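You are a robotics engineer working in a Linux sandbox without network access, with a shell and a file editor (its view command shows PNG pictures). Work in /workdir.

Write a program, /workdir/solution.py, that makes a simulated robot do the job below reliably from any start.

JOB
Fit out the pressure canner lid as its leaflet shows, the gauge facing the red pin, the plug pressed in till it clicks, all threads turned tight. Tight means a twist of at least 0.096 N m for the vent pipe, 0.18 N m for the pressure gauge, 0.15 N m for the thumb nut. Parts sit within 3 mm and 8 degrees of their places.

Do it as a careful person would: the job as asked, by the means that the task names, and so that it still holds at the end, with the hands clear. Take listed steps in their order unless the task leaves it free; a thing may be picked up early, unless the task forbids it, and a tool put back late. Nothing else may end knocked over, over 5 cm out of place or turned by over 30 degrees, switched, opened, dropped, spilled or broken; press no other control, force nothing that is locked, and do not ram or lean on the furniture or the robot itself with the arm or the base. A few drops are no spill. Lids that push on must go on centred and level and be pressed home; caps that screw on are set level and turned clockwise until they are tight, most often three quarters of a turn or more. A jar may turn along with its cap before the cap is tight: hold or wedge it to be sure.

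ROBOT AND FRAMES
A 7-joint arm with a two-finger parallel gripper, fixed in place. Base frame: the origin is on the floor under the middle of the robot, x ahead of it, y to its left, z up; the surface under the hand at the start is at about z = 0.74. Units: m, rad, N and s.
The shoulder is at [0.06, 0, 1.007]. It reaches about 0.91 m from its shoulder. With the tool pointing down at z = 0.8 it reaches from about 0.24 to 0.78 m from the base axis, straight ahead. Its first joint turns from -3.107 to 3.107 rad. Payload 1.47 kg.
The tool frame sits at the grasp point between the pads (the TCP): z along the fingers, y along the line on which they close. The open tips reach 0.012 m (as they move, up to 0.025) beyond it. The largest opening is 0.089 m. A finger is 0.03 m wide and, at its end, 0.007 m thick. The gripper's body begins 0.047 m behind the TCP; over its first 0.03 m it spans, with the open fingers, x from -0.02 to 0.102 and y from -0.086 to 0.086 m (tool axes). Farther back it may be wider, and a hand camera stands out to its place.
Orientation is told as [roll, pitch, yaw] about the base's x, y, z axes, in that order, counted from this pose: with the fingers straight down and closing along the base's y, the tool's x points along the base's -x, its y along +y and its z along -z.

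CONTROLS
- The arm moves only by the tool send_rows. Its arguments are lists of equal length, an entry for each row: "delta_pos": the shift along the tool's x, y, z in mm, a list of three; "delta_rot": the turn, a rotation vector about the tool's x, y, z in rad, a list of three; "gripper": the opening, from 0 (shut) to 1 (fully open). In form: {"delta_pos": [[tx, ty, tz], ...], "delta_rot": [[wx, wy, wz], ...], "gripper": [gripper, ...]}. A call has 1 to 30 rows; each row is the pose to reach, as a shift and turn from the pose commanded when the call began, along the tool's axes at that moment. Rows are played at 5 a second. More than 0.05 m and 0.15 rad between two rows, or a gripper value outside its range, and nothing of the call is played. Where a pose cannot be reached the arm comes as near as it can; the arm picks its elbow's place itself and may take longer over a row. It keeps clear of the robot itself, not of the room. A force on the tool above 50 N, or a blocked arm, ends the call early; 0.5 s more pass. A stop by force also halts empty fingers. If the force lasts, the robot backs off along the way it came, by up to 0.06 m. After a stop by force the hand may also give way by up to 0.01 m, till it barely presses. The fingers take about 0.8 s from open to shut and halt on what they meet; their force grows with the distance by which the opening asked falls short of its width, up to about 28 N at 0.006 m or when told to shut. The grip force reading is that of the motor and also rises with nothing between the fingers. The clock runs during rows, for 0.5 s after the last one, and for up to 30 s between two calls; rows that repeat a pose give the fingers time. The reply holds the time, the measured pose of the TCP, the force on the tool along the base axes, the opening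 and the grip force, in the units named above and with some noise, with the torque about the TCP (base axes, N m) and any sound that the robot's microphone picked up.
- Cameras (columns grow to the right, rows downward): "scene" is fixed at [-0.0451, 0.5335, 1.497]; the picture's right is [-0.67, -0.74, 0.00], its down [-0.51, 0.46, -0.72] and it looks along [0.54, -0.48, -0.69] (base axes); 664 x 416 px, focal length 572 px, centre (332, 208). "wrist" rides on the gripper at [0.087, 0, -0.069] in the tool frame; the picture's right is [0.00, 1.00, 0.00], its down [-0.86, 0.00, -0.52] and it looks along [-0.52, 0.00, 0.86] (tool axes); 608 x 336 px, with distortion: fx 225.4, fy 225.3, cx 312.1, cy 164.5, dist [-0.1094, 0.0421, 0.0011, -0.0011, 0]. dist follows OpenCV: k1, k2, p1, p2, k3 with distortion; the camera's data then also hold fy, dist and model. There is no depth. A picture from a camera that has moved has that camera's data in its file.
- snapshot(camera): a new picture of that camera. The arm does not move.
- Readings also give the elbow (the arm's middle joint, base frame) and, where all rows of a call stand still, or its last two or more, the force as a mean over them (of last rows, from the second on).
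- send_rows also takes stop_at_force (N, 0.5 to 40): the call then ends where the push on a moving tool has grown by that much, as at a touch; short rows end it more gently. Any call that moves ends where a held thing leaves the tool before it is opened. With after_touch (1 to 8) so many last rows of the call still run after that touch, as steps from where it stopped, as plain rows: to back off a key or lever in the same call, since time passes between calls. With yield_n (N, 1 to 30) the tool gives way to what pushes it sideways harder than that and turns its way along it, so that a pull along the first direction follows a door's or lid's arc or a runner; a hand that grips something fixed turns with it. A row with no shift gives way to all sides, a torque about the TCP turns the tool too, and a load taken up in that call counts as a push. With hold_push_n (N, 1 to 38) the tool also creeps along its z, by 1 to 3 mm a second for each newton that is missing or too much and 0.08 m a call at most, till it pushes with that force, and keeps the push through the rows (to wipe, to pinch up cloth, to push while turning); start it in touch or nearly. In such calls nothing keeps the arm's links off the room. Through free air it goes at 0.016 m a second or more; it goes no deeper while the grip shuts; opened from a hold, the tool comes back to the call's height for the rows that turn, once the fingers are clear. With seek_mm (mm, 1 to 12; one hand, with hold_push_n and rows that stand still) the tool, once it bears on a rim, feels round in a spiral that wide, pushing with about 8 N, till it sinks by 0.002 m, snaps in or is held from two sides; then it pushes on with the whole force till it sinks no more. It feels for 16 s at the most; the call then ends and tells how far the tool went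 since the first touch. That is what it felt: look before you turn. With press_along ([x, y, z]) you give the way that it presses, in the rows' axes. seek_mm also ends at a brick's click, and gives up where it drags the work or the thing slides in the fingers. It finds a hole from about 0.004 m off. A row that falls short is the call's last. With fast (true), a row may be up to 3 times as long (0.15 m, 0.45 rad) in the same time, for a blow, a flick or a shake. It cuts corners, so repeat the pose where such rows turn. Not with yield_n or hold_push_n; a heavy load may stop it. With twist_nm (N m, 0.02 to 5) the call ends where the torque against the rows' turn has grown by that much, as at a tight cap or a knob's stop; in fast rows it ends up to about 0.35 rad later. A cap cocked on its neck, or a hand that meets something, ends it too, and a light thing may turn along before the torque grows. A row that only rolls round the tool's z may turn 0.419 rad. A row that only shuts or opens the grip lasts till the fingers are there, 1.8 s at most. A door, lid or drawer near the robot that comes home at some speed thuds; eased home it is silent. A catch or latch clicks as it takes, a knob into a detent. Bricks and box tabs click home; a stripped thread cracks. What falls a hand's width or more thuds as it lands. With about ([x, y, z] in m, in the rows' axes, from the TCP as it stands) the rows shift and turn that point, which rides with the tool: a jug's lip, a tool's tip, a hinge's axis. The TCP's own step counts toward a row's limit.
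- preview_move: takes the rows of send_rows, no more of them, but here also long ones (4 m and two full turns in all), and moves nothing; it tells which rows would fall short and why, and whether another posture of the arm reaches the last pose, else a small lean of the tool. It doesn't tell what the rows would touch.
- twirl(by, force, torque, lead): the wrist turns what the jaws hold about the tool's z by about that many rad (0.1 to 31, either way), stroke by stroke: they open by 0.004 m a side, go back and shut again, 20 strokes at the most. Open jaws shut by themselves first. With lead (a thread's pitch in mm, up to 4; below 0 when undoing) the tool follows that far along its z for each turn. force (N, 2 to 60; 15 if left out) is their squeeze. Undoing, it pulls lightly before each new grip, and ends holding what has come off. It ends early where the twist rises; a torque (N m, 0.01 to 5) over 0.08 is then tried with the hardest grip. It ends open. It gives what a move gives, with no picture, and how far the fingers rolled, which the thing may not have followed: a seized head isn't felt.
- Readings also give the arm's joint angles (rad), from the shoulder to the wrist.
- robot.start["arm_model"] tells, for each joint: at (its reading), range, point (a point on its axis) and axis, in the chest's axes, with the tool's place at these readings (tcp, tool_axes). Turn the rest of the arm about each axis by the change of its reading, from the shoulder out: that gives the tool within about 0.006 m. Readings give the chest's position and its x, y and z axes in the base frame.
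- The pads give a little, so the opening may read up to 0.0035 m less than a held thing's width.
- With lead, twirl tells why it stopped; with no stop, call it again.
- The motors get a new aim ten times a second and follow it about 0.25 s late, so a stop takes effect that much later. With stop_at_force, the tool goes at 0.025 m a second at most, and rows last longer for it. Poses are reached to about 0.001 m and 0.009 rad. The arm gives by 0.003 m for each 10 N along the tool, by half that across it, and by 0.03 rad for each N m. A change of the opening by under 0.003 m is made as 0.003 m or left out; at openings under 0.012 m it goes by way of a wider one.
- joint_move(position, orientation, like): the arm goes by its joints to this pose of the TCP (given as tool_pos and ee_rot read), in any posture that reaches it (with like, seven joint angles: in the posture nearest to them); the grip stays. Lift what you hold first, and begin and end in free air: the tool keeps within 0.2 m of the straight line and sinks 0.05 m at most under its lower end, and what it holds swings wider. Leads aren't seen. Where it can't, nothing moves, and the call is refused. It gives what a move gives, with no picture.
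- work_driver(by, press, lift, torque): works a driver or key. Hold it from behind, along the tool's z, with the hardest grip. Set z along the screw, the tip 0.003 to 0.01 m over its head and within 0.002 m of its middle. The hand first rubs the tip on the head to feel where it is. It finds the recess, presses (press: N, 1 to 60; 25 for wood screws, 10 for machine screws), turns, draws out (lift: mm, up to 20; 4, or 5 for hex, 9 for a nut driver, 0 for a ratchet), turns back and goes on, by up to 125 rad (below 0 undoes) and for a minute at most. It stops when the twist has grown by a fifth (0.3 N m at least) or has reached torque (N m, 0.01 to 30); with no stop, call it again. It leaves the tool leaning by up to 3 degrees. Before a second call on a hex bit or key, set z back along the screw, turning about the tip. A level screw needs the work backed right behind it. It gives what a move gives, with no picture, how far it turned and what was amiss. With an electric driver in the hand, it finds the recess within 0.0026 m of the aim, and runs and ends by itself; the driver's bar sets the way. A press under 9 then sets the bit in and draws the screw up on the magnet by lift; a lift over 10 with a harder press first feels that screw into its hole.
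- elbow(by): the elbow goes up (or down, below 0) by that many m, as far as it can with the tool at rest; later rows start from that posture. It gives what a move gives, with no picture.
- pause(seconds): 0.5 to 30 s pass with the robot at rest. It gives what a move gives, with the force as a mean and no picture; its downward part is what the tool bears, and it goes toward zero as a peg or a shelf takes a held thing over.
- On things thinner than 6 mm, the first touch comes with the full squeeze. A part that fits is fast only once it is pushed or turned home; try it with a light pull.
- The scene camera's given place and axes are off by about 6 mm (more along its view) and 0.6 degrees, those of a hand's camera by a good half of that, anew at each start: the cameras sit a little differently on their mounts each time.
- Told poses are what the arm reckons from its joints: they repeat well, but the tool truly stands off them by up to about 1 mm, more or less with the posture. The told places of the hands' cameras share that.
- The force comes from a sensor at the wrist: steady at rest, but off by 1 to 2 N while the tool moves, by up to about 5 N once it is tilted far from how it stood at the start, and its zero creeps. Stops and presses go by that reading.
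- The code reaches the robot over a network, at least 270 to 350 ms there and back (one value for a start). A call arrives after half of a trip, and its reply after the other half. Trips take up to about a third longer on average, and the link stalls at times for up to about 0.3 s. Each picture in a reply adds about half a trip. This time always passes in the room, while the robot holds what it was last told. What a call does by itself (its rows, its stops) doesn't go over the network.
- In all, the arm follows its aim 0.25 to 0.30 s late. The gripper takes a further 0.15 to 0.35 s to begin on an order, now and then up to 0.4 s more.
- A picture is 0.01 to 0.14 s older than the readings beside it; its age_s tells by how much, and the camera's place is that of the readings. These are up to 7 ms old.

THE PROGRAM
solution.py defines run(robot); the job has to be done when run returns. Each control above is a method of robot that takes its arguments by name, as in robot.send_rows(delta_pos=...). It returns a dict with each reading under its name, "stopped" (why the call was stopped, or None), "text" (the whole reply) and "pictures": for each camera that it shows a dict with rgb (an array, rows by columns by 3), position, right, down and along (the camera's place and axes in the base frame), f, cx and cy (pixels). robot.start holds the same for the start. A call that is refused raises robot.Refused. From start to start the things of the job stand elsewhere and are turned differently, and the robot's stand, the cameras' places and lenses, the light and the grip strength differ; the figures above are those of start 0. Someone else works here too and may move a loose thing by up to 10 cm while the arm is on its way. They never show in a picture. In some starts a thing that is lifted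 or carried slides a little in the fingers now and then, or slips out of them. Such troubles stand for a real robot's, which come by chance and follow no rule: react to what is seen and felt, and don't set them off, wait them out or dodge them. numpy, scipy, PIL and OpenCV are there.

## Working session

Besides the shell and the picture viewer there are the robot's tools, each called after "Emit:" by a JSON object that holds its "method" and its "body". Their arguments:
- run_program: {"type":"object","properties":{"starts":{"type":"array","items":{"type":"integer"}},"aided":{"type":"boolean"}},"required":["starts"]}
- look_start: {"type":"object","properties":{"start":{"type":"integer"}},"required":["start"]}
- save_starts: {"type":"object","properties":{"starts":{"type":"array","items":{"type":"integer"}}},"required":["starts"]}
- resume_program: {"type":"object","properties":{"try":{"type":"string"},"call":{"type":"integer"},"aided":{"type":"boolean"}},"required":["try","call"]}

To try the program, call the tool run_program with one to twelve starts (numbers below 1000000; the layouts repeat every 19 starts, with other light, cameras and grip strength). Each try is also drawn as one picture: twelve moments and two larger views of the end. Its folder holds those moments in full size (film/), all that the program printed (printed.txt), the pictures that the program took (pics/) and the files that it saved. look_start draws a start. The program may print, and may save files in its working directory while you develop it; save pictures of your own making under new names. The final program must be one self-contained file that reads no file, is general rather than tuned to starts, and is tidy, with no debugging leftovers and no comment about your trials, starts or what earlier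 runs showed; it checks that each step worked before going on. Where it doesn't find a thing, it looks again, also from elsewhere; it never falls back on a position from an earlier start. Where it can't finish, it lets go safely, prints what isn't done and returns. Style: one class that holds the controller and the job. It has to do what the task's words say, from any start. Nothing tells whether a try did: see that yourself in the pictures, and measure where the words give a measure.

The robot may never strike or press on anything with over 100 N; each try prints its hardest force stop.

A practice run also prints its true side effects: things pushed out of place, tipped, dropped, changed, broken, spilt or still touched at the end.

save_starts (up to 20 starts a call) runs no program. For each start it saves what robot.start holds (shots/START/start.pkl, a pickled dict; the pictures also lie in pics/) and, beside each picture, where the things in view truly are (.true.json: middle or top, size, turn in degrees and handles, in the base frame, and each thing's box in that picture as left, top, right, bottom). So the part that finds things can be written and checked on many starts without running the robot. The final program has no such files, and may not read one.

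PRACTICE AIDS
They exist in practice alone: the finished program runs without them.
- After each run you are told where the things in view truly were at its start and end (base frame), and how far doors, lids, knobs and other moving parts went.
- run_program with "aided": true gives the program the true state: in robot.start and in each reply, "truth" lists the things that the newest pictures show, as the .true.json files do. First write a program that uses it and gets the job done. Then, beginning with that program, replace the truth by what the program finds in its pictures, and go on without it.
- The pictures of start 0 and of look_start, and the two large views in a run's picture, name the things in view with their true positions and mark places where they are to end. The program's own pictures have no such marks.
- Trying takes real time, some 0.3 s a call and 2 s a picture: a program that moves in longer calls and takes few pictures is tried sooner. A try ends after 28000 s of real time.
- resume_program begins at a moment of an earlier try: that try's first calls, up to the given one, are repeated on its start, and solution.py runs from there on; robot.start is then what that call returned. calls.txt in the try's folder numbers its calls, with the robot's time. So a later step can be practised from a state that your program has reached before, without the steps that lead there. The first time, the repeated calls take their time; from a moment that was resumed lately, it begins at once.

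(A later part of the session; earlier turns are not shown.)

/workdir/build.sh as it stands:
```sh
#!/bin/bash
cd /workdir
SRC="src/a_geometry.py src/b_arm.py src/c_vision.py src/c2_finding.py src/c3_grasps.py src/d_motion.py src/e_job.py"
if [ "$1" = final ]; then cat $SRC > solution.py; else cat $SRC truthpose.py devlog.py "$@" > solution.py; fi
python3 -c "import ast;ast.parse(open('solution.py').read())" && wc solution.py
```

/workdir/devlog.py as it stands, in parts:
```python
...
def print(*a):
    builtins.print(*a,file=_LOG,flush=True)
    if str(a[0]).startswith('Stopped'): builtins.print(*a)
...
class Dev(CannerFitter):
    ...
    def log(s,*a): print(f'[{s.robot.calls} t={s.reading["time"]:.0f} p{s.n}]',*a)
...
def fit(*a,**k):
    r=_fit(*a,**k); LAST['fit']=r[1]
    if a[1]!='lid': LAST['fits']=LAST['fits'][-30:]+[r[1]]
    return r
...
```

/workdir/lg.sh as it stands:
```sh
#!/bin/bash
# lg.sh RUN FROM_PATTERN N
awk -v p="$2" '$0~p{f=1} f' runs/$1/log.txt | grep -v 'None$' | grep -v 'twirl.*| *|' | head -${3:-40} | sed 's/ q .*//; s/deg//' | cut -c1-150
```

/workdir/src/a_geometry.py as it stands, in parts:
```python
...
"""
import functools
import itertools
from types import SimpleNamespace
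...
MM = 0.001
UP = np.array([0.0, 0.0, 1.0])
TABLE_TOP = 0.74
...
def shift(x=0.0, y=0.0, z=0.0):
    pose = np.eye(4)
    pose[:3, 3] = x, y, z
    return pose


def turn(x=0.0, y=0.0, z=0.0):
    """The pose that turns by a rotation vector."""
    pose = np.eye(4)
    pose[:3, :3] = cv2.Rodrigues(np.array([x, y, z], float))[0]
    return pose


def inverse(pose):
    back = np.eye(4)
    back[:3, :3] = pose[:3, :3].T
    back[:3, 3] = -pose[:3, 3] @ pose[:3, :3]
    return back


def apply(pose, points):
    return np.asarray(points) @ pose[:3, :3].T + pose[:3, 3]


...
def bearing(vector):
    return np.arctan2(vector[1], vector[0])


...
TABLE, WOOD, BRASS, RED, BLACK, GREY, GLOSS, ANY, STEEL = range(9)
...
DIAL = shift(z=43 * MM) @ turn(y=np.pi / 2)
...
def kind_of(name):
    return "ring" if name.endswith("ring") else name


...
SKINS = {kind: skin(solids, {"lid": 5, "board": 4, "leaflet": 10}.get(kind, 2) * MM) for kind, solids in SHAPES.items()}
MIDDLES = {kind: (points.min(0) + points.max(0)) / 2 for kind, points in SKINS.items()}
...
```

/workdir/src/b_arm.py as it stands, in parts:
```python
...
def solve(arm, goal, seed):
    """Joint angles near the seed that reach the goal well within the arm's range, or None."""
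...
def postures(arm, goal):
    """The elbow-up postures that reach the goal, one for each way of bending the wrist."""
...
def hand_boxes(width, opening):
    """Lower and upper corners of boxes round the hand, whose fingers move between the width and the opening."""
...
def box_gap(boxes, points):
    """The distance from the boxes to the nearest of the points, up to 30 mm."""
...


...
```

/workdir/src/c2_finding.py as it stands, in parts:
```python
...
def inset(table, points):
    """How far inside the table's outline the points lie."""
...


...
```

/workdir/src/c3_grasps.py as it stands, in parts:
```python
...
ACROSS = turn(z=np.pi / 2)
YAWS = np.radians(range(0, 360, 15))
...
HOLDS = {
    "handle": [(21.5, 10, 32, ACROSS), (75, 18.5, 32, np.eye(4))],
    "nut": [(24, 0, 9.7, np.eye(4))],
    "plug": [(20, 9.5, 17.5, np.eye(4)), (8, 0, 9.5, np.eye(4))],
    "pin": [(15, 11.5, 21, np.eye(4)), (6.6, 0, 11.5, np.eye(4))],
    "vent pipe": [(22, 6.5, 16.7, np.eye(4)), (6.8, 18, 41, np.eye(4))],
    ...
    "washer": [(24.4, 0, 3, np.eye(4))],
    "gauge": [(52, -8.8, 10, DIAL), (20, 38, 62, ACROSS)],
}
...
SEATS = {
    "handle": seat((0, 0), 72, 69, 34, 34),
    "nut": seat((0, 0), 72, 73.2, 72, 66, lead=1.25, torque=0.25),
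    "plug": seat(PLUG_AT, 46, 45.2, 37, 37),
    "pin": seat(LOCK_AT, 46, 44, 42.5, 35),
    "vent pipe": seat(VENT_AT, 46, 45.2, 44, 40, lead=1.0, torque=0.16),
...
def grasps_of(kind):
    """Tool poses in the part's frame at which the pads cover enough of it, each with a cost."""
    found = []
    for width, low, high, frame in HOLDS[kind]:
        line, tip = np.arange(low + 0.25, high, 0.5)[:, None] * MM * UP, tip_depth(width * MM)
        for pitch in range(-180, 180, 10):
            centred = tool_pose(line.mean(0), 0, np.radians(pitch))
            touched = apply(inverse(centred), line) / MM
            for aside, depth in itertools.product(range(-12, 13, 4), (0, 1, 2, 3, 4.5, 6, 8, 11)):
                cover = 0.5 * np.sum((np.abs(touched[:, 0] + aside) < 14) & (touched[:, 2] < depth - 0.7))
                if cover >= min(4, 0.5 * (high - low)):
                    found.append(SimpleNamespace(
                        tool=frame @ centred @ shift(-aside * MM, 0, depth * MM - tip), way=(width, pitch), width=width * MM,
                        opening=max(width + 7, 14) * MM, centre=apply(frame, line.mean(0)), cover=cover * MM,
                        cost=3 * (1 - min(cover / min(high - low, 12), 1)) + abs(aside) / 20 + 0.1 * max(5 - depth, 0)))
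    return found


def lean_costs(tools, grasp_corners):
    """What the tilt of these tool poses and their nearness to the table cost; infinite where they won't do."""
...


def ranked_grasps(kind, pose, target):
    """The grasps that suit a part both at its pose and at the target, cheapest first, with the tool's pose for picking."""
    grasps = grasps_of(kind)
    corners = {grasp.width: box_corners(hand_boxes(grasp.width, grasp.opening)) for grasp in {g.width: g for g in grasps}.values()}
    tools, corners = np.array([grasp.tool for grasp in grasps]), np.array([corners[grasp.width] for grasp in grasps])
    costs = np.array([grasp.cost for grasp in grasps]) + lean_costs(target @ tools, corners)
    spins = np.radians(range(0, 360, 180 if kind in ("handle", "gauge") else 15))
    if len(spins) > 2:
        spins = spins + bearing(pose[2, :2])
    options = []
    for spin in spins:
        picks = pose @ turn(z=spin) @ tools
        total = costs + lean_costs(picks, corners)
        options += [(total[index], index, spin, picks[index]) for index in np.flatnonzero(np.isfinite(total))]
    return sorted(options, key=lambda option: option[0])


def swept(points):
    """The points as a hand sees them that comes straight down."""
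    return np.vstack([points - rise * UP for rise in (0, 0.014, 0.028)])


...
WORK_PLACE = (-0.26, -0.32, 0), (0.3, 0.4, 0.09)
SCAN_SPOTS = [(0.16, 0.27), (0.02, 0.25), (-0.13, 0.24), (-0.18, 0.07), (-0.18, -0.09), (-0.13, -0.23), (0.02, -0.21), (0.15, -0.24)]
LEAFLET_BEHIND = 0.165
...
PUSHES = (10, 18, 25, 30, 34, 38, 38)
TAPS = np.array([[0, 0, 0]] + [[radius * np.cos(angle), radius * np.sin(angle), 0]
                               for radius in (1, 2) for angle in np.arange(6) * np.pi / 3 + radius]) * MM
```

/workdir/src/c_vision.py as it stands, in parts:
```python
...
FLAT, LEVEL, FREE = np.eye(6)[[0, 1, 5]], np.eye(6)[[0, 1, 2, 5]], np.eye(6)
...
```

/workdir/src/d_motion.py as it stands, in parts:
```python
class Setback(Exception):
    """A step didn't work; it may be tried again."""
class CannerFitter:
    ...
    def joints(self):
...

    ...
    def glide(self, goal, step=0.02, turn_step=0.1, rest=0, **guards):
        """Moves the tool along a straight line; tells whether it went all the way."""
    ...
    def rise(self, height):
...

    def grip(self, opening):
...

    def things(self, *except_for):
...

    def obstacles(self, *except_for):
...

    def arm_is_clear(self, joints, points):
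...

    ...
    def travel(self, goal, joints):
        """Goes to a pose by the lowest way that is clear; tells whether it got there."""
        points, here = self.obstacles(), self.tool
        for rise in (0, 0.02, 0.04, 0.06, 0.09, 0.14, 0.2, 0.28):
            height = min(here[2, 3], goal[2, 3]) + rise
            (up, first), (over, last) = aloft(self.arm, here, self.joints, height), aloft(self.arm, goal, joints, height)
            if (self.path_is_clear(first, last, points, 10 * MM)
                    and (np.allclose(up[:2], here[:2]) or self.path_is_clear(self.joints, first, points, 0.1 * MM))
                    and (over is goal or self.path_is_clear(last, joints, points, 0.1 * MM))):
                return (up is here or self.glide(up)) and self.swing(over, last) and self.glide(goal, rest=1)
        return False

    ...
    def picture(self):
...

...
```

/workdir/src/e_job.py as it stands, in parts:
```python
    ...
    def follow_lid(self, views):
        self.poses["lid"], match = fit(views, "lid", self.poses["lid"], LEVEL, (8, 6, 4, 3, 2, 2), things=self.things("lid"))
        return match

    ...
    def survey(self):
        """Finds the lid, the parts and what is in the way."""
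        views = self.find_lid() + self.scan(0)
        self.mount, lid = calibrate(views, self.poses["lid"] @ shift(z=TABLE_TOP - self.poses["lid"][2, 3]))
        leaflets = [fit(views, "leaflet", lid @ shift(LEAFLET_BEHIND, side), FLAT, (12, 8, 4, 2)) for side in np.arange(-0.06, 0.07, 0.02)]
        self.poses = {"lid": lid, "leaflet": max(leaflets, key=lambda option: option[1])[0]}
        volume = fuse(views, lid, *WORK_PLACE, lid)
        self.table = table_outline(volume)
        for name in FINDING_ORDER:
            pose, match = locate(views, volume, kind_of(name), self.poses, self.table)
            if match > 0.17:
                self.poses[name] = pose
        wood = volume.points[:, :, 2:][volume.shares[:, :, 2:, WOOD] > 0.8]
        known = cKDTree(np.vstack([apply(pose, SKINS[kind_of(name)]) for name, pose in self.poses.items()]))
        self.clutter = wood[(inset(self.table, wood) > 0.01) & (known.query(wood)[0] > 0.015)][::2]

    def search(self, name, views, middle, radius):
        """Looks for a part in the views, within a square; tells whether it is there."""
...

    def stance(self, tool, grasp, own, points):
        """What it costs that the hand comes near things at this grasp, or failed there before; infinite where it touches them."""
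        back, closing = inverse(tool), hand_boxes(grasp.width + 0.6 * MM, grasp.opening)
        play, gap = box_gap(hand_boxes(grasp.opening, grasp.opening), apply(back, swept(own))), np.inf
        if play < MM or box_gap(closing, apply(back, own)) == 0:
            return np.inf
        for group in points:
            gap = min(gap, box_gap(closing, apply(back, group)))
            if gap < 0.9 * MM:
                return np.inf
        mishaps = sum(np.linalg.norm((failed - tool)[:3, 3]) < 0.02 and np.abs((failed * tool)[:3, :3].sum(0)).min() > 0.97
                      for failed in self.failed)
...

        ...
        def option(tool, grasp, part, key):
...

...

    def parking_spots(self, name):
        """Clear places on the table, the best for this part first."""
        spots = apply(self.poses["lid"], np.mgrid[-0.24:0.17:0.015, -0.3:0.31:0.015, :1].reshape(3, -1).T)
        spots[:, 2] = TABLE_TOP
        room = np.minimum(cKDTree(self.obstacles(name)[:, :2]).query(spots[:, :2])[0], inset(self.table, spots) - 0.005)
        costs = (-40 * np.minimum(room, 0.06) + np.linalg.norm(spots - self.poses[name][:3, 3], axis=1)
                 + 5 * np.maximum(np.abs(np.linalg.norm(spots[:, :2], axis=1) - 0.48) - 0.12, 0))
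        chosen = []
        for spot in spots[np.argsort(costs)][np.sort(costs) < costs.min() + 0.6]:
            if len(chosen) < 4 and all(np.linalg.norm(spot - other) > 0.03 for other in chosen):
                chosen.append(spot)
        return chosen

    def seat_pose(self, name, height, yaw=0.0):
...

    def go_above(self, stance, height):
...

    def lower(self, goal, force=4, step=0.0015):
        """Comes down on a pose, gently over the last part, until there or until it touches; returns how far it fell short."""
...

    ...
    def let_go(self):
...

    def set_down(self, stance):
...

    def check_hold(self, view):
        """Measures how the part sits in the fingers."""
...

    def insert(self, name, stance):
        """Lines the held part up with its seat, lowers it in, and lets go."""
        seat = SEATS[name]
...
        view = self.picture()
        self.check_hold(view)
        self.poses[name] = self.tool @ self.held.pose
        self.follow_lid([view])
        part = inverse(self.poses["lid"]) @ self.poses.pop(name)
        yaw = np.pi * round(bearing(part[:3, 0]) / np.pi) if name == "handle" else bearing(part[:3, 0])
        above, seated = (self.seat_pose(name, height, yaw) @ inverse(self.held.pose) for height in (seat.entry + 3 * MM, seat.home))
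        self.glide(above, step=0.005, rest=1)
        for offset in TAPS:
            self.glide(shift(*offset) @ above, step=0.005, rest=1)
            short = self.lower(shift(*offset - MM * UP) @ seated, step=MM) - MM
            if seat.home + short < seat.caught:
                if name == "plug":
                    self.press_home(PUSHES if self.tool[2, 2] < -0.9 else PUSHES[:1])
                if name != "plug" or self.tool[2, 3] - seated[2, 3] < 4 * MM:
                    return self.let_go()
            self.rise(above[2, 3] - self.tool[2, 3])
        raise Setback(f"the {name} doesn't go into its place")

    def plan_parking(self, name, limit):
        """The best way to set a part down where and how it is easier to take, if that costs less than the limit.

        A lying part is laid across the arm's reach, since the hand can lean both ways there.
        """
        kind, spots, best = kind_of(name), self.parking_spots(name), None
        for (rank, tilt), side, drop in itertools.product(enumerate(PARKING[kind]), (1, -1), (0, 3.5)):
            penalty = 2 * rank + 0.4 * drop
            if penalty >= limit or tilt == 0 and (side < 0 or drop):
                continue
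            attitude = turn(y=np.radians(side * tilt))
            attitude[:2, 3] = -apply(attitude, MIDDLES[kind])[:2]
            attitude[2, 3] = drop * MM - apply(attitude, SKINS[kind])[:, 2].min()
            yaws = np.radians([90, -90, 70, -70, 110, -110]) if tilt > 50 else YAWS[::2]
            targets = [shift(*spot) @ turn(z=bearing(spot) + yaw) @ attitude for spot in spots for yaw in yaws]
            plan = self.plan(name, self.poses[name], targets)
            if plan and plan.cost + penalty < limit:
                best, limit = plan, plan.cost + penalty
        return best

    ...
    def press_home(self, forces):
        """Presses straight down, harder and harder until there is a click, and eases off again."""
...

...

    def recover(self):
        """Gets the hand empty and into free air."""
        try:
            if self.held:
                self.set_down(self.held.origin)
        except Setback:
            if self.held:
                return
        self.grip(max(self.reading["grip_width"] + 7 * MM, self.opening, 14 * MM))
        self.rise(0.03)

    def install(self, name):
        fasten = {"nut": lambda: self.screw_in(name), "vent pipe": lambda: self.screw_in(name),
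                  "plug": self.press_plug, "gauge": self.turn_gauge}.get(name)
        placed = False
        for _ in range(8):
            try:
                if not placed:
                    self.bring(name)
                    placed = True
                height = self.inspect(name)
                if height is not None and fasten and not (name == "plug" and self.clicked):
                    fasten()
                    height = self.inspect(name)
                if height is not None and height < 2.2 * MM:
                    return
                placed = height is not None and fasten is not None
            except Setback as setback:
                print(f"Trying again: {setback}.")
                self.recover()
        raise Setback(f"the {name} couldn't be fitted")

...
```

```bash
cd /workdir && cat > ed.py <<'E'
def sub(p,pairs):
    s=open(p).read()
    for a,b in pairs:
        assert a in s,(p,a)
        s=s.replace(a,b)
    open(p,'w').write(s)
def block(p,a,b,new):
    s=open(p).read(); i=s.index(a); j=s.index(b,i) if b else len(s); open(p,'w').write(s[:i]+new+s[j:])
E
python3 - <<'E'
from ed import *
sub('src/c3_grasps.py',[
('"gauge": [(52, -8.8, 10, DIAL), (20, 38, 62, ACROSS)],','"gauge": [(20, 38, 62, ACROSS), *[(52, -8.8, 10, DIAL @ turn(z=angle)) for angle in (0, 0.45, -0.45, 0.9, -0.9)]],'),
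("    for width, low, high, frame in HOLDS[kind]:","    for hold, (width, low, high, frame) in enumerate(HOLDS[kind]):"),
("way=(width, pitch)","way=(hold, pitch)"),
("[(0.16, 0.27), (0.02, 0.25), (-0.13, 0.24),","[(0.15, 0.29), (0.02, 0.29), (-0.13, 0.27),"),
])
sub('src/d_motion.py',[
("return (up is here or self.glide(up)) and self.swing","return (up is here or self.glide(up) or not self.reading[\"stopped\"]) and self.swing"),
])
sub('src/e_job.py',[
('''        self.poses["lid"], match = fit(views, "lid", self.poses["lid"], LEVEL, (8, 6, 4, 3, 2, 2), things=self.things("lid"))''',
'''        freedom = LEVEL if len(views) > 1 else FLAT
        self.poses["lid"], match = fit(views, "lid", self.poses["lid"], freedom, (8, 6, 4, 3, 2, 2), things=self.things("lid"))'''),
('''        wood = volume.points[:, :, 2:][volume.shares[:, :, 2:, WOOD] > 0.8]
        known = cKDTree(np.vstack([apply(pose, SKINS[kind_of(name)]) for name, pose in self.poses.items()]))
        self.clutter = wood[(inset(self.table, wood) > 0.01) & (known.query(wood)[0] > 0.015)][::2]
''','''        wood = volume.points[:, :, 2:17][volume.shares[:, :, 2:17, WOOD] > 0.8]
        known = cKDTree(np.vstack([apply(pose, SKINS[kind_of(name)])[:, :2] for name, pose in self.poses.items()]))
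        self.clutter = wood[(inset(self.table, wood) > 0.01) & (known.query(wood[:, :2])[0] > 0.015)][::2]
'''),
])
block('src/e_job.py','    def stance(','    def parking_spots','''    def crowding(self, tool, grasp, own, others):
        """What it costs that the hand comes near things at this grasp, or failed there before; infinite where it touches them."""
        back, closing = inverse(tool), hand_boxes(grasp.width + 0.6 * MM, grasp.opening)
        play, gap = box_gap(hand_boxes(grasp.opening, grasp.opening), apply(back, swept(own))), np.inf
        if play < MM or box_gap(closing, apply(back, own)) == 0:
            return np.inf
        for points in others:
            gap = min(gap, box_gap(closing, apply(back, points)))
            if gap < 0.9 * MM:
                return np.inf
        mishaps = sum(np.linalg.norm((failed - tool)[:3, 3]) < 0.02 and np.abs((failed * tool)[:3, :3].sum(0)).min() > 0.97
                      for failed in self.failed)
        return 0.4 * max(5 - gap / MM, 0) + 0.02 * max(20 - gap / MM, 0) + 0.4 * max(2.5 - play / MM, 0) + 3 * mishaps

    def stance_finder(self, name):
        """A function that lists the arm's stances for a grasp on this part at a pose; a key stands for poses that are alike in reach."""
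        points, reached = self.obstacles(name), {}

        @functools.cache
        def around(*spot):
            distance = np.linalg.norm(points - spot, axis=1)
            return swept(points[distance < 0.07]), swept(points[(distance >= 0.07) & (distance < 0.36)][::2])

        def stances(grasp, part, key):
            tool = part @ grasp.tool
            if key not in reached:
                reached[key] = [joints for joints in postures(self.arm, tool) if self.arm_is_clear(joints, points)
                                and solve(self.arm, shift(z=0.05) @ tool, joints) is not None]
            cost = self.crowding(tool, grasp, apply(part, SKINS[kind_of(name)]), around(*part[:3, 3])) if reached[key] else np.inf
            return [SimpleNamespace(tool=tool, joints=joints, cost=cost) for joints in reached[key] if cost < np.inf]

        return stances

    def plan(self, name, pose, targets):
        """The best way to take a part at a pose and set it at one of the targets, which differ only in place and azimuth."""
        grasps, stances, placings, best, patience = grasps_of(kind_of(name)), self.stance_finder(name), {}, None, 120
        for cost, index, spin in ranked_grasps(kind_of(name), pose, targets[0]):
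            grasp = grasps[index]
            patience -= best is not None
            if best and (cost > best.cost or patience < 0):
                break
            picks = stances(grasp, pose @ turn(z=spin), (grasp.way, spin)) if placings.get(index, True) else []
            if picks and index not in placings:
                found = (place for number, target in enumerate(targets) for place in stances(grasp, target, (number, grasp.way)))
                placings[index] = list(itertools.islice(found, 24))
            for pick, place in itertools.product(picks, placings.get(index, [])):
                total = cost + pick.cost + place.cost + 0.1 * np.abs(pick.joints - place.joints).max() + 0.03 * abs(pick.joints[6])
                if best is None or total < best.cost:
                    best = SimpleNamespace(cost=total, grasp=grasp, pick=pick, place=place)
        return best

''')
sub('src/c3_grasps.py',[("cheapest first, with the tool's pose for picking.","cheapest first, with the turn about its axis."),
('''        picks = pose @ turn(z=spin) @ tools
        total = costs + lean_costs(picks, corners)
        options += [(total[index], index, spin, picks[index]) for index in np.flatnonzero(np.isfinite(total))]
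    return sorted(options, key=lambda option: option[0])''','''        total = costs + lean_costs(pose @ turn(z=spin) @ tools, corners)
        options += [(total[index], index, spin) for index in np.flatnonzero(np.isfinite(total))]
    return sorted(options)'''),
("def swept(",'''def laid(kind, attitude, spot, yaw):
    """The pose in which a part of this attitude, turned by the yaw, has its middle over a spot and just touches it."""
    points = apply(attitude, SKINS[kind])
    return shift(*spot) @ turn(z=yaw) @ shift(*-apply(attitude, MIDDLES[kind])[:2], -points[:, 2].min()) @ attitude


def swept(''')])
sub('src/e_job.py',[
('''    def parking_spots(self, name):
        """Clear places on the table, the best for this part first."""''','''    def parking_spots(self, name, near):
        """Clear places on the table for a part, the best first."""'''),
("np.linalg.norm(spots - self.poses[name][:3, 3], axis=1)","np.linalg.norm(spots - near, axis=1)"),
("self.parking_spots(name), None","self.parking_spots(name, self.poses[name][:3, 3]), None"),
('''            attitude = turn(y=np.radians(side * tilt))
            attitude[:2, 3] = -apply(attitude, MIDDLES[kind])[:2]
            attitude[2, 3] = drop * MM - apply(attitude, SKINS[kind])[:, 2].min()
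''','''            attitude = turn(y=np.radians(side * tilt))
'''),
("targets = [shift(*spot) @ turn(z=bearing(spot) + yaw) @ attitude for spot in spots for yaw in yaws]","targets = [laid(kind, attitude, spot + drop * MM * UP, bearing(spot) + yaw) for spot in spots for yaw in yaws]"),
])
block('src/e_job.py','    def insert(','    def plan_parking','''    def feel_in(self, name, above, home):
        """Taps round the seat with the held part until it sinks in, deep enough or deeper than beside it; tells whether it did."""
        seat, heights = SEATS[name], []
        for tap in range(2 * len(TAPS)):
            again = heights and np.ptp(heights) > MM and tap % 2 == 0
            if not again and len(heights) == len(TAPS):
                break
            offset = TAPS[np.argmin(heights) if again else len(heights)]
            self.glide(shift(*offset) @ above, step=0.005, rest=1)
            height = seat.home + self.lower(shift(*offset - MM * UP) @ home, step=MM) - MM
            if height < seat.caught or heights and height < max(heights) - MM:
                if seat.lead or name == "plug":
                    self.press_home((4,) if seat.lead else PUSHES if self.tool[2, 2] < -0.9 else PUSHES[:1])
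                if name != "plug" or self.tool[2, 3] - home[2, 3] < 4 * MM:
                    return True
            if again:
                heights[np.argmin(heights)] = max(heights)
            else:
                heights.append(height)
            self.rise(above[2, 3] - self.tool[2, 3])
        return False

    def insert(self, name, stance):
        """Lines the held part up with its seat, lowers it in, and lets go."""
        seat = SEATS[name]
        self.go_above(stance, seat.entry + 0.014 - seat.lowest)
        view = self.picture()
        self.check_hold(view)
        self.poses[name] = self.tool @ self.held.pose
        self.follow_lid([view])
        yaw = bearing((inverse(self.poses["lid"]) @ self.poses.pop(name))[:3, 0])
        if name == "handle":
            yaw = np.pi * round(yaw / np.pi)
        above, home = (self.seat_pose(name, height, yaw) @ inverse(self.held.pose) for height in (seat.entry + 3 * MM, seat.home))
        if not self.feel_in(name, above, home):
            raise Setback(f"the {name} doesn't go into its place")
        self.let_go()

''')
block('src/e_job.py','    def recover(','    def install','''    def put_away(self):
        """Sets the held part down as it lay before: at a clear place, or else right below the hand."""
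        name, grasp, origin = self.held.name, self.held.grasp, self.held.origin.tool
        stances, part = self.stance_finder(name), origin @ inverse(grasp.tool)
        options = [stance for number, (spot, yaw) in enumerate(itertools.product(self.parking_spots(name, origin[:3, 3]), YAWS[::2]))
                   for stance in stances(grasp, laid(kind_of(name), part, spot, yaw), number)]
        for stance in sorted(options, key=lambda stance: stance.cost + 0.1 * np.abs(stance.joints - self.joints).max())[:4]:
            with contextlib.suppress(Setback):
                self.set_down(stance)
            if not self.held:
                return
        self.lower(shift(z=TABLE_TOP - self.tool[2, 3]) @ self.tool)
        self.let_go()

    def recover(self):
        """Gets the hand empty and into free air."""
        with contextlib.suppress(Setback):
            if self.held:
                self.rise(0.03)
                return self.put_away()
        self.grip(max(self.reading["grip_width"] + 7 * MM, self.opening, 14 * MM))
        self.rise(0.03)

''')
sub('src/a_geometry.py',[("import functools\n","import contextlib\nimport functools\n")])
E
cat > sm.py <<'E'
import sys,glob,re
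for d in sorted(sum([glob.glob(f'runs/{a}*') for a in sys.argv[1:]],[])):
    L=open(d+'/log.txt').read().split('\n'); print('==',d[5:],L[-2][:110] if L[-2].startswith('Stopped') else 'END '+L[-2][:22])
    last=None; n=0
    for i,l in enumerate(L):
        if ('Trying' in l or '*****' in l and l[0]=='[' or 'thud' in l or 'crack' in l or 'NOT FOUND' in l) and n<9:
            l=l.replace('deg','').replace('Trying again:','TRY')[:120]
            if l!=last: print('  ',i+1,l); n+=1
            last=l
    taps={}
    for l in L:
        m=re.search(r'picked ([a-z ]+) width',l)
        if m: cur=m.group(1)[:7]; taps.setdefault(cur,[]).append(0)
        if 'lowered: part' in l: taps[cur][-1]+=1
    print('   taps',' '.join(f'{k}{v}'.replace(' ','') for k,v in taps.items() if v!=[1]))
E
./build.sh; python3 sm.py 020
```

```text
 1436  9041 77674 solution.py
== 020_start100 Stopped too many pictures
   14 TRY the way is blocked.
   138 TRY the gauge doesn't go into its place.
   140 [647 t=1536 p111] search gauge 0.06 3 match 0.06 NOT FOUND
   141 [657 t=1554 p114] search gauge 0.16 3 match 0.13 NOT FOUND
   142 [687 t=1598 p124] search gauge 0.42 10 match 0.12 NOT FOUND
   143 [717 t=1648 p134] search gauge 0.42 10 match 0.28 at 162.6 -177.7 55.8 tilt 4 err 132.6 96.5 33.3 66 ******
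   144 [727 t=1672 p137] search gauge 0.06 3 match 0.04 NOT FOUND
   145 [736 t=1688 p140] search gauge 0.16 3 match 0.19 NOT FOUND
   146 [767 t=1736 p150] search gauge 0.42 10 match 0.13 NOT FOUND
   taps handle[4] plug[1,1,1,4] pin[4] ventpi[1,1] gauge[14]
== 020_start102 Stopped, as the gauge couldn't be fitted. Not done: gauge.
   5 [56 t=107 p17] hold handle match 0.10 shift 0.0 0.0 0.0 rot -0.0 0.0 0.0 at 0.5 0.3 102.4 tilt 0 err 0.6 0.1 4.4 0 *****
   61 TRY the vent pipe doesn't go into its place.
   70 TRY the vent pipe slipped out of the fingers.
   114 TRY the way is blocked.
   115    [543] t=1266 send_rows z 155.4 w 88.8 F -0.3 -0.2 -0.3 M [0.02, -0.02, -0.02] |  | thud 
   120 TRY the way is blocked.
   taps handle[2] ventpi[14,0,1] gauge[0]
== 020_start104 Stopped, as the handle couldn't be fitted. Not done: handle, nut, plug, pin, vent pipe, regulator, first ring,
   8 TRY the way is blocked.
   9    [58] t=136 send_rows z 160.1 w 88.8 F -0.5 0.0 0.0 M [0.01, -0.06, 0.0] |  | thud 
   12 TRY there is no way to take the handle.
   taps handle[0]
```

Emit:
{"method": "run_program", "body": {"starts": [100,104,108], "aided": true}}

```text
start 100: the program ran to its end; ended at 1352 s after 575 calls; force stops 0; side effects: none; picture: runs/021_start100/film.png
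truly, at the start (base frame, m): lid handle middle [0.323, 0.565, 0.756], turned 43.0 degrees; lock pin middle [0.673, 0.345, 0.751], turned 18.0 degrees; regulator weight middle [0.191, 0.52, 0.76], turned 152.0 degrees; weight ring middle [0.102, 0.485, 0.744], turned -26.0 degrees; weight ring middle [0.285, 0.632, 0.744], turned 34.0 degrees; gauge washer middle [0.154, 0.425, 0.756], turned -65.0 degrees; thumb nut middle [0.149, 0.559, 0.746], turned 75.0 degrees; safety plug middle [0.478, 0.298, 0.749], turned 125.0 degrees; vent pipe middle [0.629, 0.269, 0.75], turned 74.0 degrees; pressure gauge middle [0.583, 0.315, 0.792], turned -45.0 degrees; pressure canner lid middle [0.371, 0.385, 0.776], turned -45.0 degrees; washer rest middle [0.154, 0.425, 0.747], turned -65.0 degrees; canner lid leaflet middle [0.54, 0.554, 0.883], turned -45.0 degrees; long rail middle [0.064, 0.544, 0.762], turned -45.0 degrees; fittings board middle [0.527, 0.258, 0.753], turned -45.0 degrees; short rail middle [0.16, 0.641, 0.762], turned -45.0 degrees
truly, at the end (base frame, m): lid handle middle [0.373, 0.385, 0.79], turned -45.0 degrees; lock pin middle [0.323, 0.336, 0.786], turned 94.0 degrees; regulator weight middle [0.393, 0.312, 0.82], turned 85.0 degrees; weight ring middle [0.393, 0.312, 0.82], turned -70.0 degrees; weight ring middle [0.392, 0.311, 0.811], turned 17.0 degrees; gauge washer middle [0.154, 0.425, 0.756], turned -65.0 degrees; thumb nut middle [0.372, 0.385, 0.812], turned -172.0 degrees; safety plug middle [0.299, 0.405, 0.787], turned 27.0 degrees; vent pipe middle [0.392, 0.311, 0.801], turned -119.0 degrees; pressure gauge middle [0.583, 0.315, 0.792], turned -45.0 degrees; short rail middle [0.225, 0.706, 0.762], turned -45.0 degrees; short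 rail middle [0.16, 0.641, 0.762], turned -45.0 degrees; long rail middle [0.16, 0.705, 0.762], turned -45.0 degrees; canner lid leaflet middle [0.54, 0.554, 0.883], turned -45.0 degrees; long rail middle [0.064, 0.544, 0.762], turned -45.0 degrees; long rail middle [0.032, 0.576, 0.762], turned -45.0 degrees
Stopped too many pictures

start 104: the program ran to its end; ended at 1399 s after 652 calls; force stops 0; side effects: none; picture: runs/021_start104/film.png
truly, at the start (base frame, m): lid handle middle [0.202, 0.697, 0.756], turned -145.0 degrees; lock pin middle [0.39, 0.25, 0.751], turned -153.0 degrees; regulator weight middle [0.274, 0.771, 0.76], turned 151.0 degrees; weight ring middle [0.214, 0.631, 0.744], turned -37.0 degrees; weight ring middle [0.277, 0.652, 0.744], turned -54.0 degrees; gauge washer middle [0.08, 0.447, 0.756], turned -52.0 degrees; thumb nut middle [0.116, 0.607, 0.746], turned -47.0 degrees; safety plug middle [0.287, 0.209, 0.749], turned 33.0 degrees; vent pipe middle [0.255, 0.273, 0.75], turned 138.0 degrees; pressure gauge middle [0.438, 0.233, 0.768], turned 105.0 degrees; long rail middle [0.028, 0.58, 0.762], turned -45.0 degrees; long rail middle [-0.004, 0.612, 0.762], turned -45.0 degrees; washer rest middle [0.08, 0.447, 0.747], turned -52.0 degrees; short rail middle [0.125, 0.677, 0.762], turned -45.0 degrees; long rail middle [0.125, 0.74, 0.762], turned -45.0 degrees; towel holder middle [-0.06, 0.788, 0.749], turned -45.0 degrees
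truly, at the end (base frame, m): lid handle middle [0.338, 0.421, 0.79], turned 135.0 degrees; lock pin middle [0.287, 0.373, 0.786], turned -150.0 degrees; regulator weight middle [0.356, 0.349, 0.82], turned 72.0 degrees; weight ring middle [0.357, 0.349, 0.82], turned -83.0 degrees; weight ring middle [0.357, 0.349, 0.811], turned -139.0 degrees; gauge washer middle [0.383, 0.468, 0.787], turned -124.0 degrees; thumb nut middle [0.337, 0.422, 0.812], turned 80.0 degrees; safety plug middle [0.263, 0.442, 0.787], turned 91.0 degrees; pressure gauge middle [0.417, 0.429, 0.784], turned 37.0 degrees; short rail middle [0.19, 0.741, 0.762], turned -45.0 degrees; short rail middle [0.125, 0.677, 0.762], turned -45.0 degrees; long rail middle [0.125, 0.74, 0.762], turned -45.0 degrees; long rail middle [0.028, 0.58, 0.762], turned -45.0 degrees; canner lid leaflet middle [0.505, 0.591, 0.883], turned -45.0 degrees; long rail middle [-0.004, 0.612, 0.762], turned -45.0 degrees; pressure canner lid middle [0.337, 0.422, 0.776], turned -45.0 degrees
Stopped too many pictures

start 108: the program ran to its end; ended at 1756 s after 773 calls; force stops 0; side effects: none; picture: runs/021_start108/film.png
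truly, at the start (base frame, m): lid handle middle [0.213, 0.771, 0.756], turned -140.0 degrees; lock pin middle [0.311, 0.178, 0.751], turned -149.0 degrees; regulator weight middle [0.114, 0.391, 0.76], turned 42.0 degrees; weight ring middle [0.211, 0.646, 0.744], turned -26.0 degrees; weight ring middle [0.098, 0.649, 0.744], turned -82.0 degrees; gauge washer middle [0.097, 0.545, 0.756], turned -50.0 degrees; thumb nut middle [0.169, 0.61, 0.746], turned -51.0 degrees; safety plug middle [0.348, 0.209, 0.749], turned 75.0 degrees; vent pipe middle [0.548, 0.346, 0.75], turned 15.0 degrees; pressure gauge middle [0.477, 0.348, 0.768], turned 76.0 degrees; pressure canner lid middle [0.3, 0.456, 0.776], turned -45.0 degrees; washer rest middle [0.097, 0.545, 0.747], turned -50.0 degrees; fittings board middle [0.456, 0.329, 0.753], turned -45.0 degrees; long rail middle [-0.007, 0.615, 0.762], turned -45.0 degrees; canner lid leaflet middle [0.47, 0.611, 0.883], turned -46.0 degrees
truly, at the end (base frame, m): lock pin middle [0.253, 0.403, 0.786], turned -104.0 degrees; regulator weight middle [0.323, 0.38, 0.82], turned 27.0 degrees; weight ring middle [0.324, 0.38, 0.811], turned -102.0 degrees; weight ring middle [0.324, 0.38, 0.82], turned 158.0 degrees; gauge washer middle [0.349, 0.5, 0.787], turned -111.0 degrees; vent pipe middle [0.323, 0.38, 0.801], turned 10.0 degrees; pressure gauge middle [0.348, 0.501, 0.823], turned 58.0 degrees; short rail middle [0.09, 0.712, 0.762], turned -45.0 degrees; long rail middle [0.09, 0.776, 0.762], turned -45.0 degrees; short rail middle [0.154, 0.776, 0.762], turned -45.0 degrees; long rail middle [-0.007, 0.615, 0.762], turned -45.0 degrees; long rail middle [-0.039, 0.647, 0.762], turned -45.0 degrees; towel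 holder middle [-0.096, 0.824, 0.749], turned -45.0 degrees; pressure canner lid middle [0.302, 0.453, 0.776], turned -44.0 degrees; canner lid leaflet middle [0.47, 0.611, 0.883], turned -46.0 degrees
Stopped too many pictures
```

```bash
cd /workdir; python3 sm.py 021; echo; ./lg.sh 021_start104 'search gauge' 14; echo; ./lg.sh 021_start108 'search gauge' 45
```

```text
== 021_start100 Stopped too many pictures
   108 [474 t=1194 p88] search second ring 0.06 3 match 0.00 NOT FOUND
   109 [483 t=1208 p91] search second ring 0.16 3 match 0.13 NOT FOUND
   110 [513 t=1249 p101] search second ring 0.42 10 match 0.18 NOT FOUND
   111 [543 t=1296 p111] search second ring 0.42 10 match 0.19 NOT FOUND
   112 [573 t=1343 p121] search second ring 0.42 10 match 0.14 NOT FOUND
   taps handle[3] plug[1,1,5] pin[4]
== 021_start104 Stopped too many pictures
   108 TRY the gauge doesn't go into its place.
   110 [483 t=1118 p89] search gauge 0.06 3 match 0.05 NOT FOUND
   111 [492 t=1132 p92] search gauge 0.16 3 match 0.10 NOT FOUND
   112 [522 t=1173 p102] search gauge 0.42 10 match 0.13 NOT FOUND
   113 [552 t=1218 p112] search gauge 0.42 10 match 0.21 at 204.7 -272.3 36.9 tilt 0 err 256.8 -59.1 -7.9 90 ******
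   114 [563 t=1247 p115] search gauge 0.06 3 match 0.04 NOT FOUND
   115 [572 t=1264 p118] search gauge 0.16 3 match 0.07 NOT FOUND
   116 [603 t=1308 p128] search gauge 0.42 10 match 0.08 NOT FOUND
   117 [627 t=1346 p136] search gauge 0.42 8 match 0.07 NOT FOUND
   taps pin[3] regulat[4] gauge[16]
== 021_start108 Stopped too many pictures
   25 TRY the nut doesn't go into its place.
   118 TRY the gauge doesn't go into its place.
   120 [538 t=1249 p94] search gauge 0.06 3 match 0.09 NOT FOUND
   128 TRY the way is blocked.
   137 [610 t=1412 p108] inspect gauge 7.6 best 0.19 at 63.9 0.5 91.1 tilt 0 err -1.8 -1.3 3.0 0 ****** yaw 103.4
   151 [663 t=1576 p111] inspect gauge None best 0.19 at 63.9 0.6 90.9 tilt 0 err -1.8 -1.3 8.0 0 ****** yaw 102.7
   152 [672 t=1591 p114] search gauge 0.06 3 match 0.00 NOT FOUND
   153 [681 t=1606 p117] search gauge 0.16 3 match 0.07 NOT FOUND
   154 [711 t=1650 p127] search gauge 0.42 10 match 0.11 NOT FOUND
   taps nut[14,1] gauge[18,1,1]

[410 t=999 p84] search gauge 0.06 3 match 0.41 at -60.8 -205.0 28.4 tilt 90 err 1.2 -0.1 -0.4 0
[410 t=999 p84] plan gauge 90>0 2.9s cost 3.10 way (1, 140) at 12.0 0.0 -4.5 pick -40 c0.97 place 50 c0.00
[419 t=1024 p85] picked gauge width 52.1 match 0.38
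[423 t=1032 p86] hold gauge match 0.22 shift 0.1 -0.0 0.1 rot -0.1 -0.4 0.0 at 65.1 -0.8 103.6 tilt 0 err 0.5 0.3 1.8 4
[423 t=1032 p86]    lid 1 match 0.41 0.4 0.4 0.0 -0.69
[425 t=1036 p86]    lowered: part at 66.7 0.2 56.8 F 0.4 -0.3 0.1
[428 t=1040 p86]    lowered: part at 67.4 0.0 57.0 F 0.0 -0.6 0.4
[431 t=1044 p86]    lowered: part at 66.9 1.1 58.3 F 0.1 -0.4 -0.1
[434 t=1048 p86]    lowered: part at 66.4 1.2 58.1 F 0.2 -0.2 -0.6
[437 t=1051 p86]    lowered: part at 66.3 0.9 58.4 F 1.2 2.6 -0.3
[440 t=1055 p86]    lowered: part at 65.6 -1.2 57.9 F 2.5 1.6 -0.3
[443 t=1059 p86]    lowered: part at 65.5 -1.0 58.2 F 3.4 -0.2 0.1
[446 t=1063 p86]    lowered: part at 65.6 -1.0 58.2 F 3.1 -0.1 0.1
[449 t=1067 p86]    lowered: part at 65.9 -0.7 58.2 F 0.9 -2.8 0.7

[459 t=1105 p89] search gauge 0.06 3 match 0.48 at 47.1 -198.8 27.9 tilt 90 err 0.1 0.8 0.2 0
[459 t=1105 p89] plan gauge 90>0 4.7s cost 2.46 way (1, 50) at -12.0 0.0 -4.5 pick 50 c0.30 place -40 c0.00
[468 t=1138 p90] picked gauge width 52.1 match 0.46
[472 t=1147 p91] hold gauge match 0.26 shift 0.1 0.1 0.0 rot -0.1 0.0 0.1 at 66.3 0.0 103.6 tilt 0 err -0.4 0.9 0.9 1
[474 t=1151 p91]    lowered: part at 66.3 0.2 55.0 F 1.6 1.1 -1.9
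[477 t=1157 p91]    lowered: part at 67.3 -0.4 56.7 F 1.8 0.9 -1.4
[480 t=1162 p91]    lowered: part at 66.3 -0.2 57.0 F 1.8 0.5 -1.2
[483 t=1166 p91]    lowered: part at 66.3 0.3 56.9 F 1.8 0.2 -1.4
[486 t=1170 p91]    lowered: part at 65.6 0.8 58.2 F 1.8 1.0 -1.3
[489 t=1174 p91]    lowered: part at 65.2 0.3 57.9 F 2.1 1.4 -1.4
[492 t=1179 p91]    lowered: part at 65.7 0.1 57.9 F 0.4 1.3 -1.6
[495 t=1183 p91]    lowered: part at 65.5 -0.3 58.0 F -1.0 1.4 -2.3
[498 t=1187 p91]    lowered: part at 65.8 -0.4 58.1 F -0.8 1.5 -1.6
[501 t=1191 p91]    lowered: part at 65.9 -0.4 58.3 F -1.4 0.0 -0.9
[504 t=1196 p91]    lowered: part at 66.0 0.1 58.1 F -0.8 -1.2 -0.3
[507 t=1200 p91]    lowered: part at 66.2 0.9 58.0 F -0.4 -1.6 -0.3
[510 t=1204 p91]    lowered: part at 66.5 1.3 58.1 F 0.4 -1.8 -0.6
[513 t=1208 p91]    lowered: part at 65.6 1.0 57.9 F 2.3 1.7 -1.8
[516 t=1213 p91]    lowered: part at 65.5 -0.3 58.1 F 1.7 2.4 -1.3
[519 t=1217 p91]    lowered: part at 65.6 -0.5 58.0 F -0.3 1.8 -1.2
[522 t=1221 p91]    lowered: part at 66.0 -0.7 58.5 F -1.9 -0.8 -0.8
Trying again: the gauge doesn't go into its place.
[525 t=1228 p91]    lowered: part at 68.0 -2.0 59.5 F 1.5 0.6 -1.8
[538 t=1249 p94] search gauge 0.06 3 match 0.09 NOT FOUND
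[547 t=1264 p97] search gauge 0.16 3 match 0.22 at 113.5 52.4 27.9 tilt 127 err 0.1 0.6 0.2 1
[558 t=1290 p100] search gauge 0.06 3 match 0.22 at 113.5 52.2 28.2 tilt 127 err 0.3 0.5 0.5 1
[558 t=1290 p100] plan gauge 127>90 2.6s cost 2.82 way (1, -120) at -12.0 0.0 -6.0 pick 23 c0.22 place 60 c0.00
[558 t=1290 p100] plan gauge 127>90 2.7s cost 2.69 way (1, -120) at -8.0 0.0 -6.0 pick 23 c0.29 place 60 c0.00
[558 t=1290 p100] plan gauge 127>90 1.4s cost 2.23 way (1, -40) at 4.0 0.0 -3.0 pick -3 c0.30 place -40 c0.00
[558 t=1290 p100] plan gauge 127>90 2.9s cost 2.07 way (1, -40) at 4.0 0.0 -3.0 pick -3 c0.30 place -40 c0.00
[567 t=1322 p101] picked gauge width 52.1 match 0.29
Trying again: the way is blocked.
[572 t=1334 p101]    lowered: part at 5.4 169.0 49.8 F 0.4 0.1 0.1
[584 t=1353 p104] search gauge 0.06 3 match 0.48 at 11.2 187.8 10.4 tilt 90 err -0.3 -0.4 0.7 0
[584 t=1353 p104] plan gauge 90>0 2.1s cost 2.23 way (1, 160) at 4.0 0.0 -3.0 pick -20 c0.28 place 70 c0.00
[592 t=1376 p105] picked gauge width 52.1 match 0.56
[596 t=1385 p106] hold gauge match 0.09 shift 0.0 0.0 0.0 rot 0.0 -0.0 -0.0 at 65.6 0.9 103.9 tilt 0 err -0.3 0.4 -0.7 0
[598 t=1389 p106]    lowered: part at 66.4 -0.2 53.2 F 0.9 1.2 -1.0
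   [599] t=1392 send_rows z 99.1 w 52.1 F 0.1 -0.5 3.4 M [-0.06, 0.1, 0.04] |  |  
   [600] t=1394 send_rows z 99.1 w 52.1 F 1.2 3.4 -0.7 M [0.0, 0.12, -0.03] |  |  
[610 t=1412 p108] inspect gauge 7.6 best 0.19 at 63.9 0.5 91.1 tilt 0 err -1.8 -1.3 3.0 0 ****** yaw 103.4
   [618] t=1433 send_rows z 119.2 w 19.9 F -0.2 -0.2 0.0 M [0.0, -0.01, 0.03] |  |  
   [619] t=1438 send_rows z 118.8 w 19.9 F -0.2 -0.3 -0.4 M [0.02, 0.03, 0.01] |  |  
   [624] t=1454 send_rows z 118.6 w 19.9 F -0.6 0.0 0.2 M [-0.09, -0.23, 0.02] |  |  
   [625] t=1460 send_rows z 118.1 w 19.9 F 1.4 2.4 -0.2 M [-0.01, 0.11, 0.03] |  |  
```

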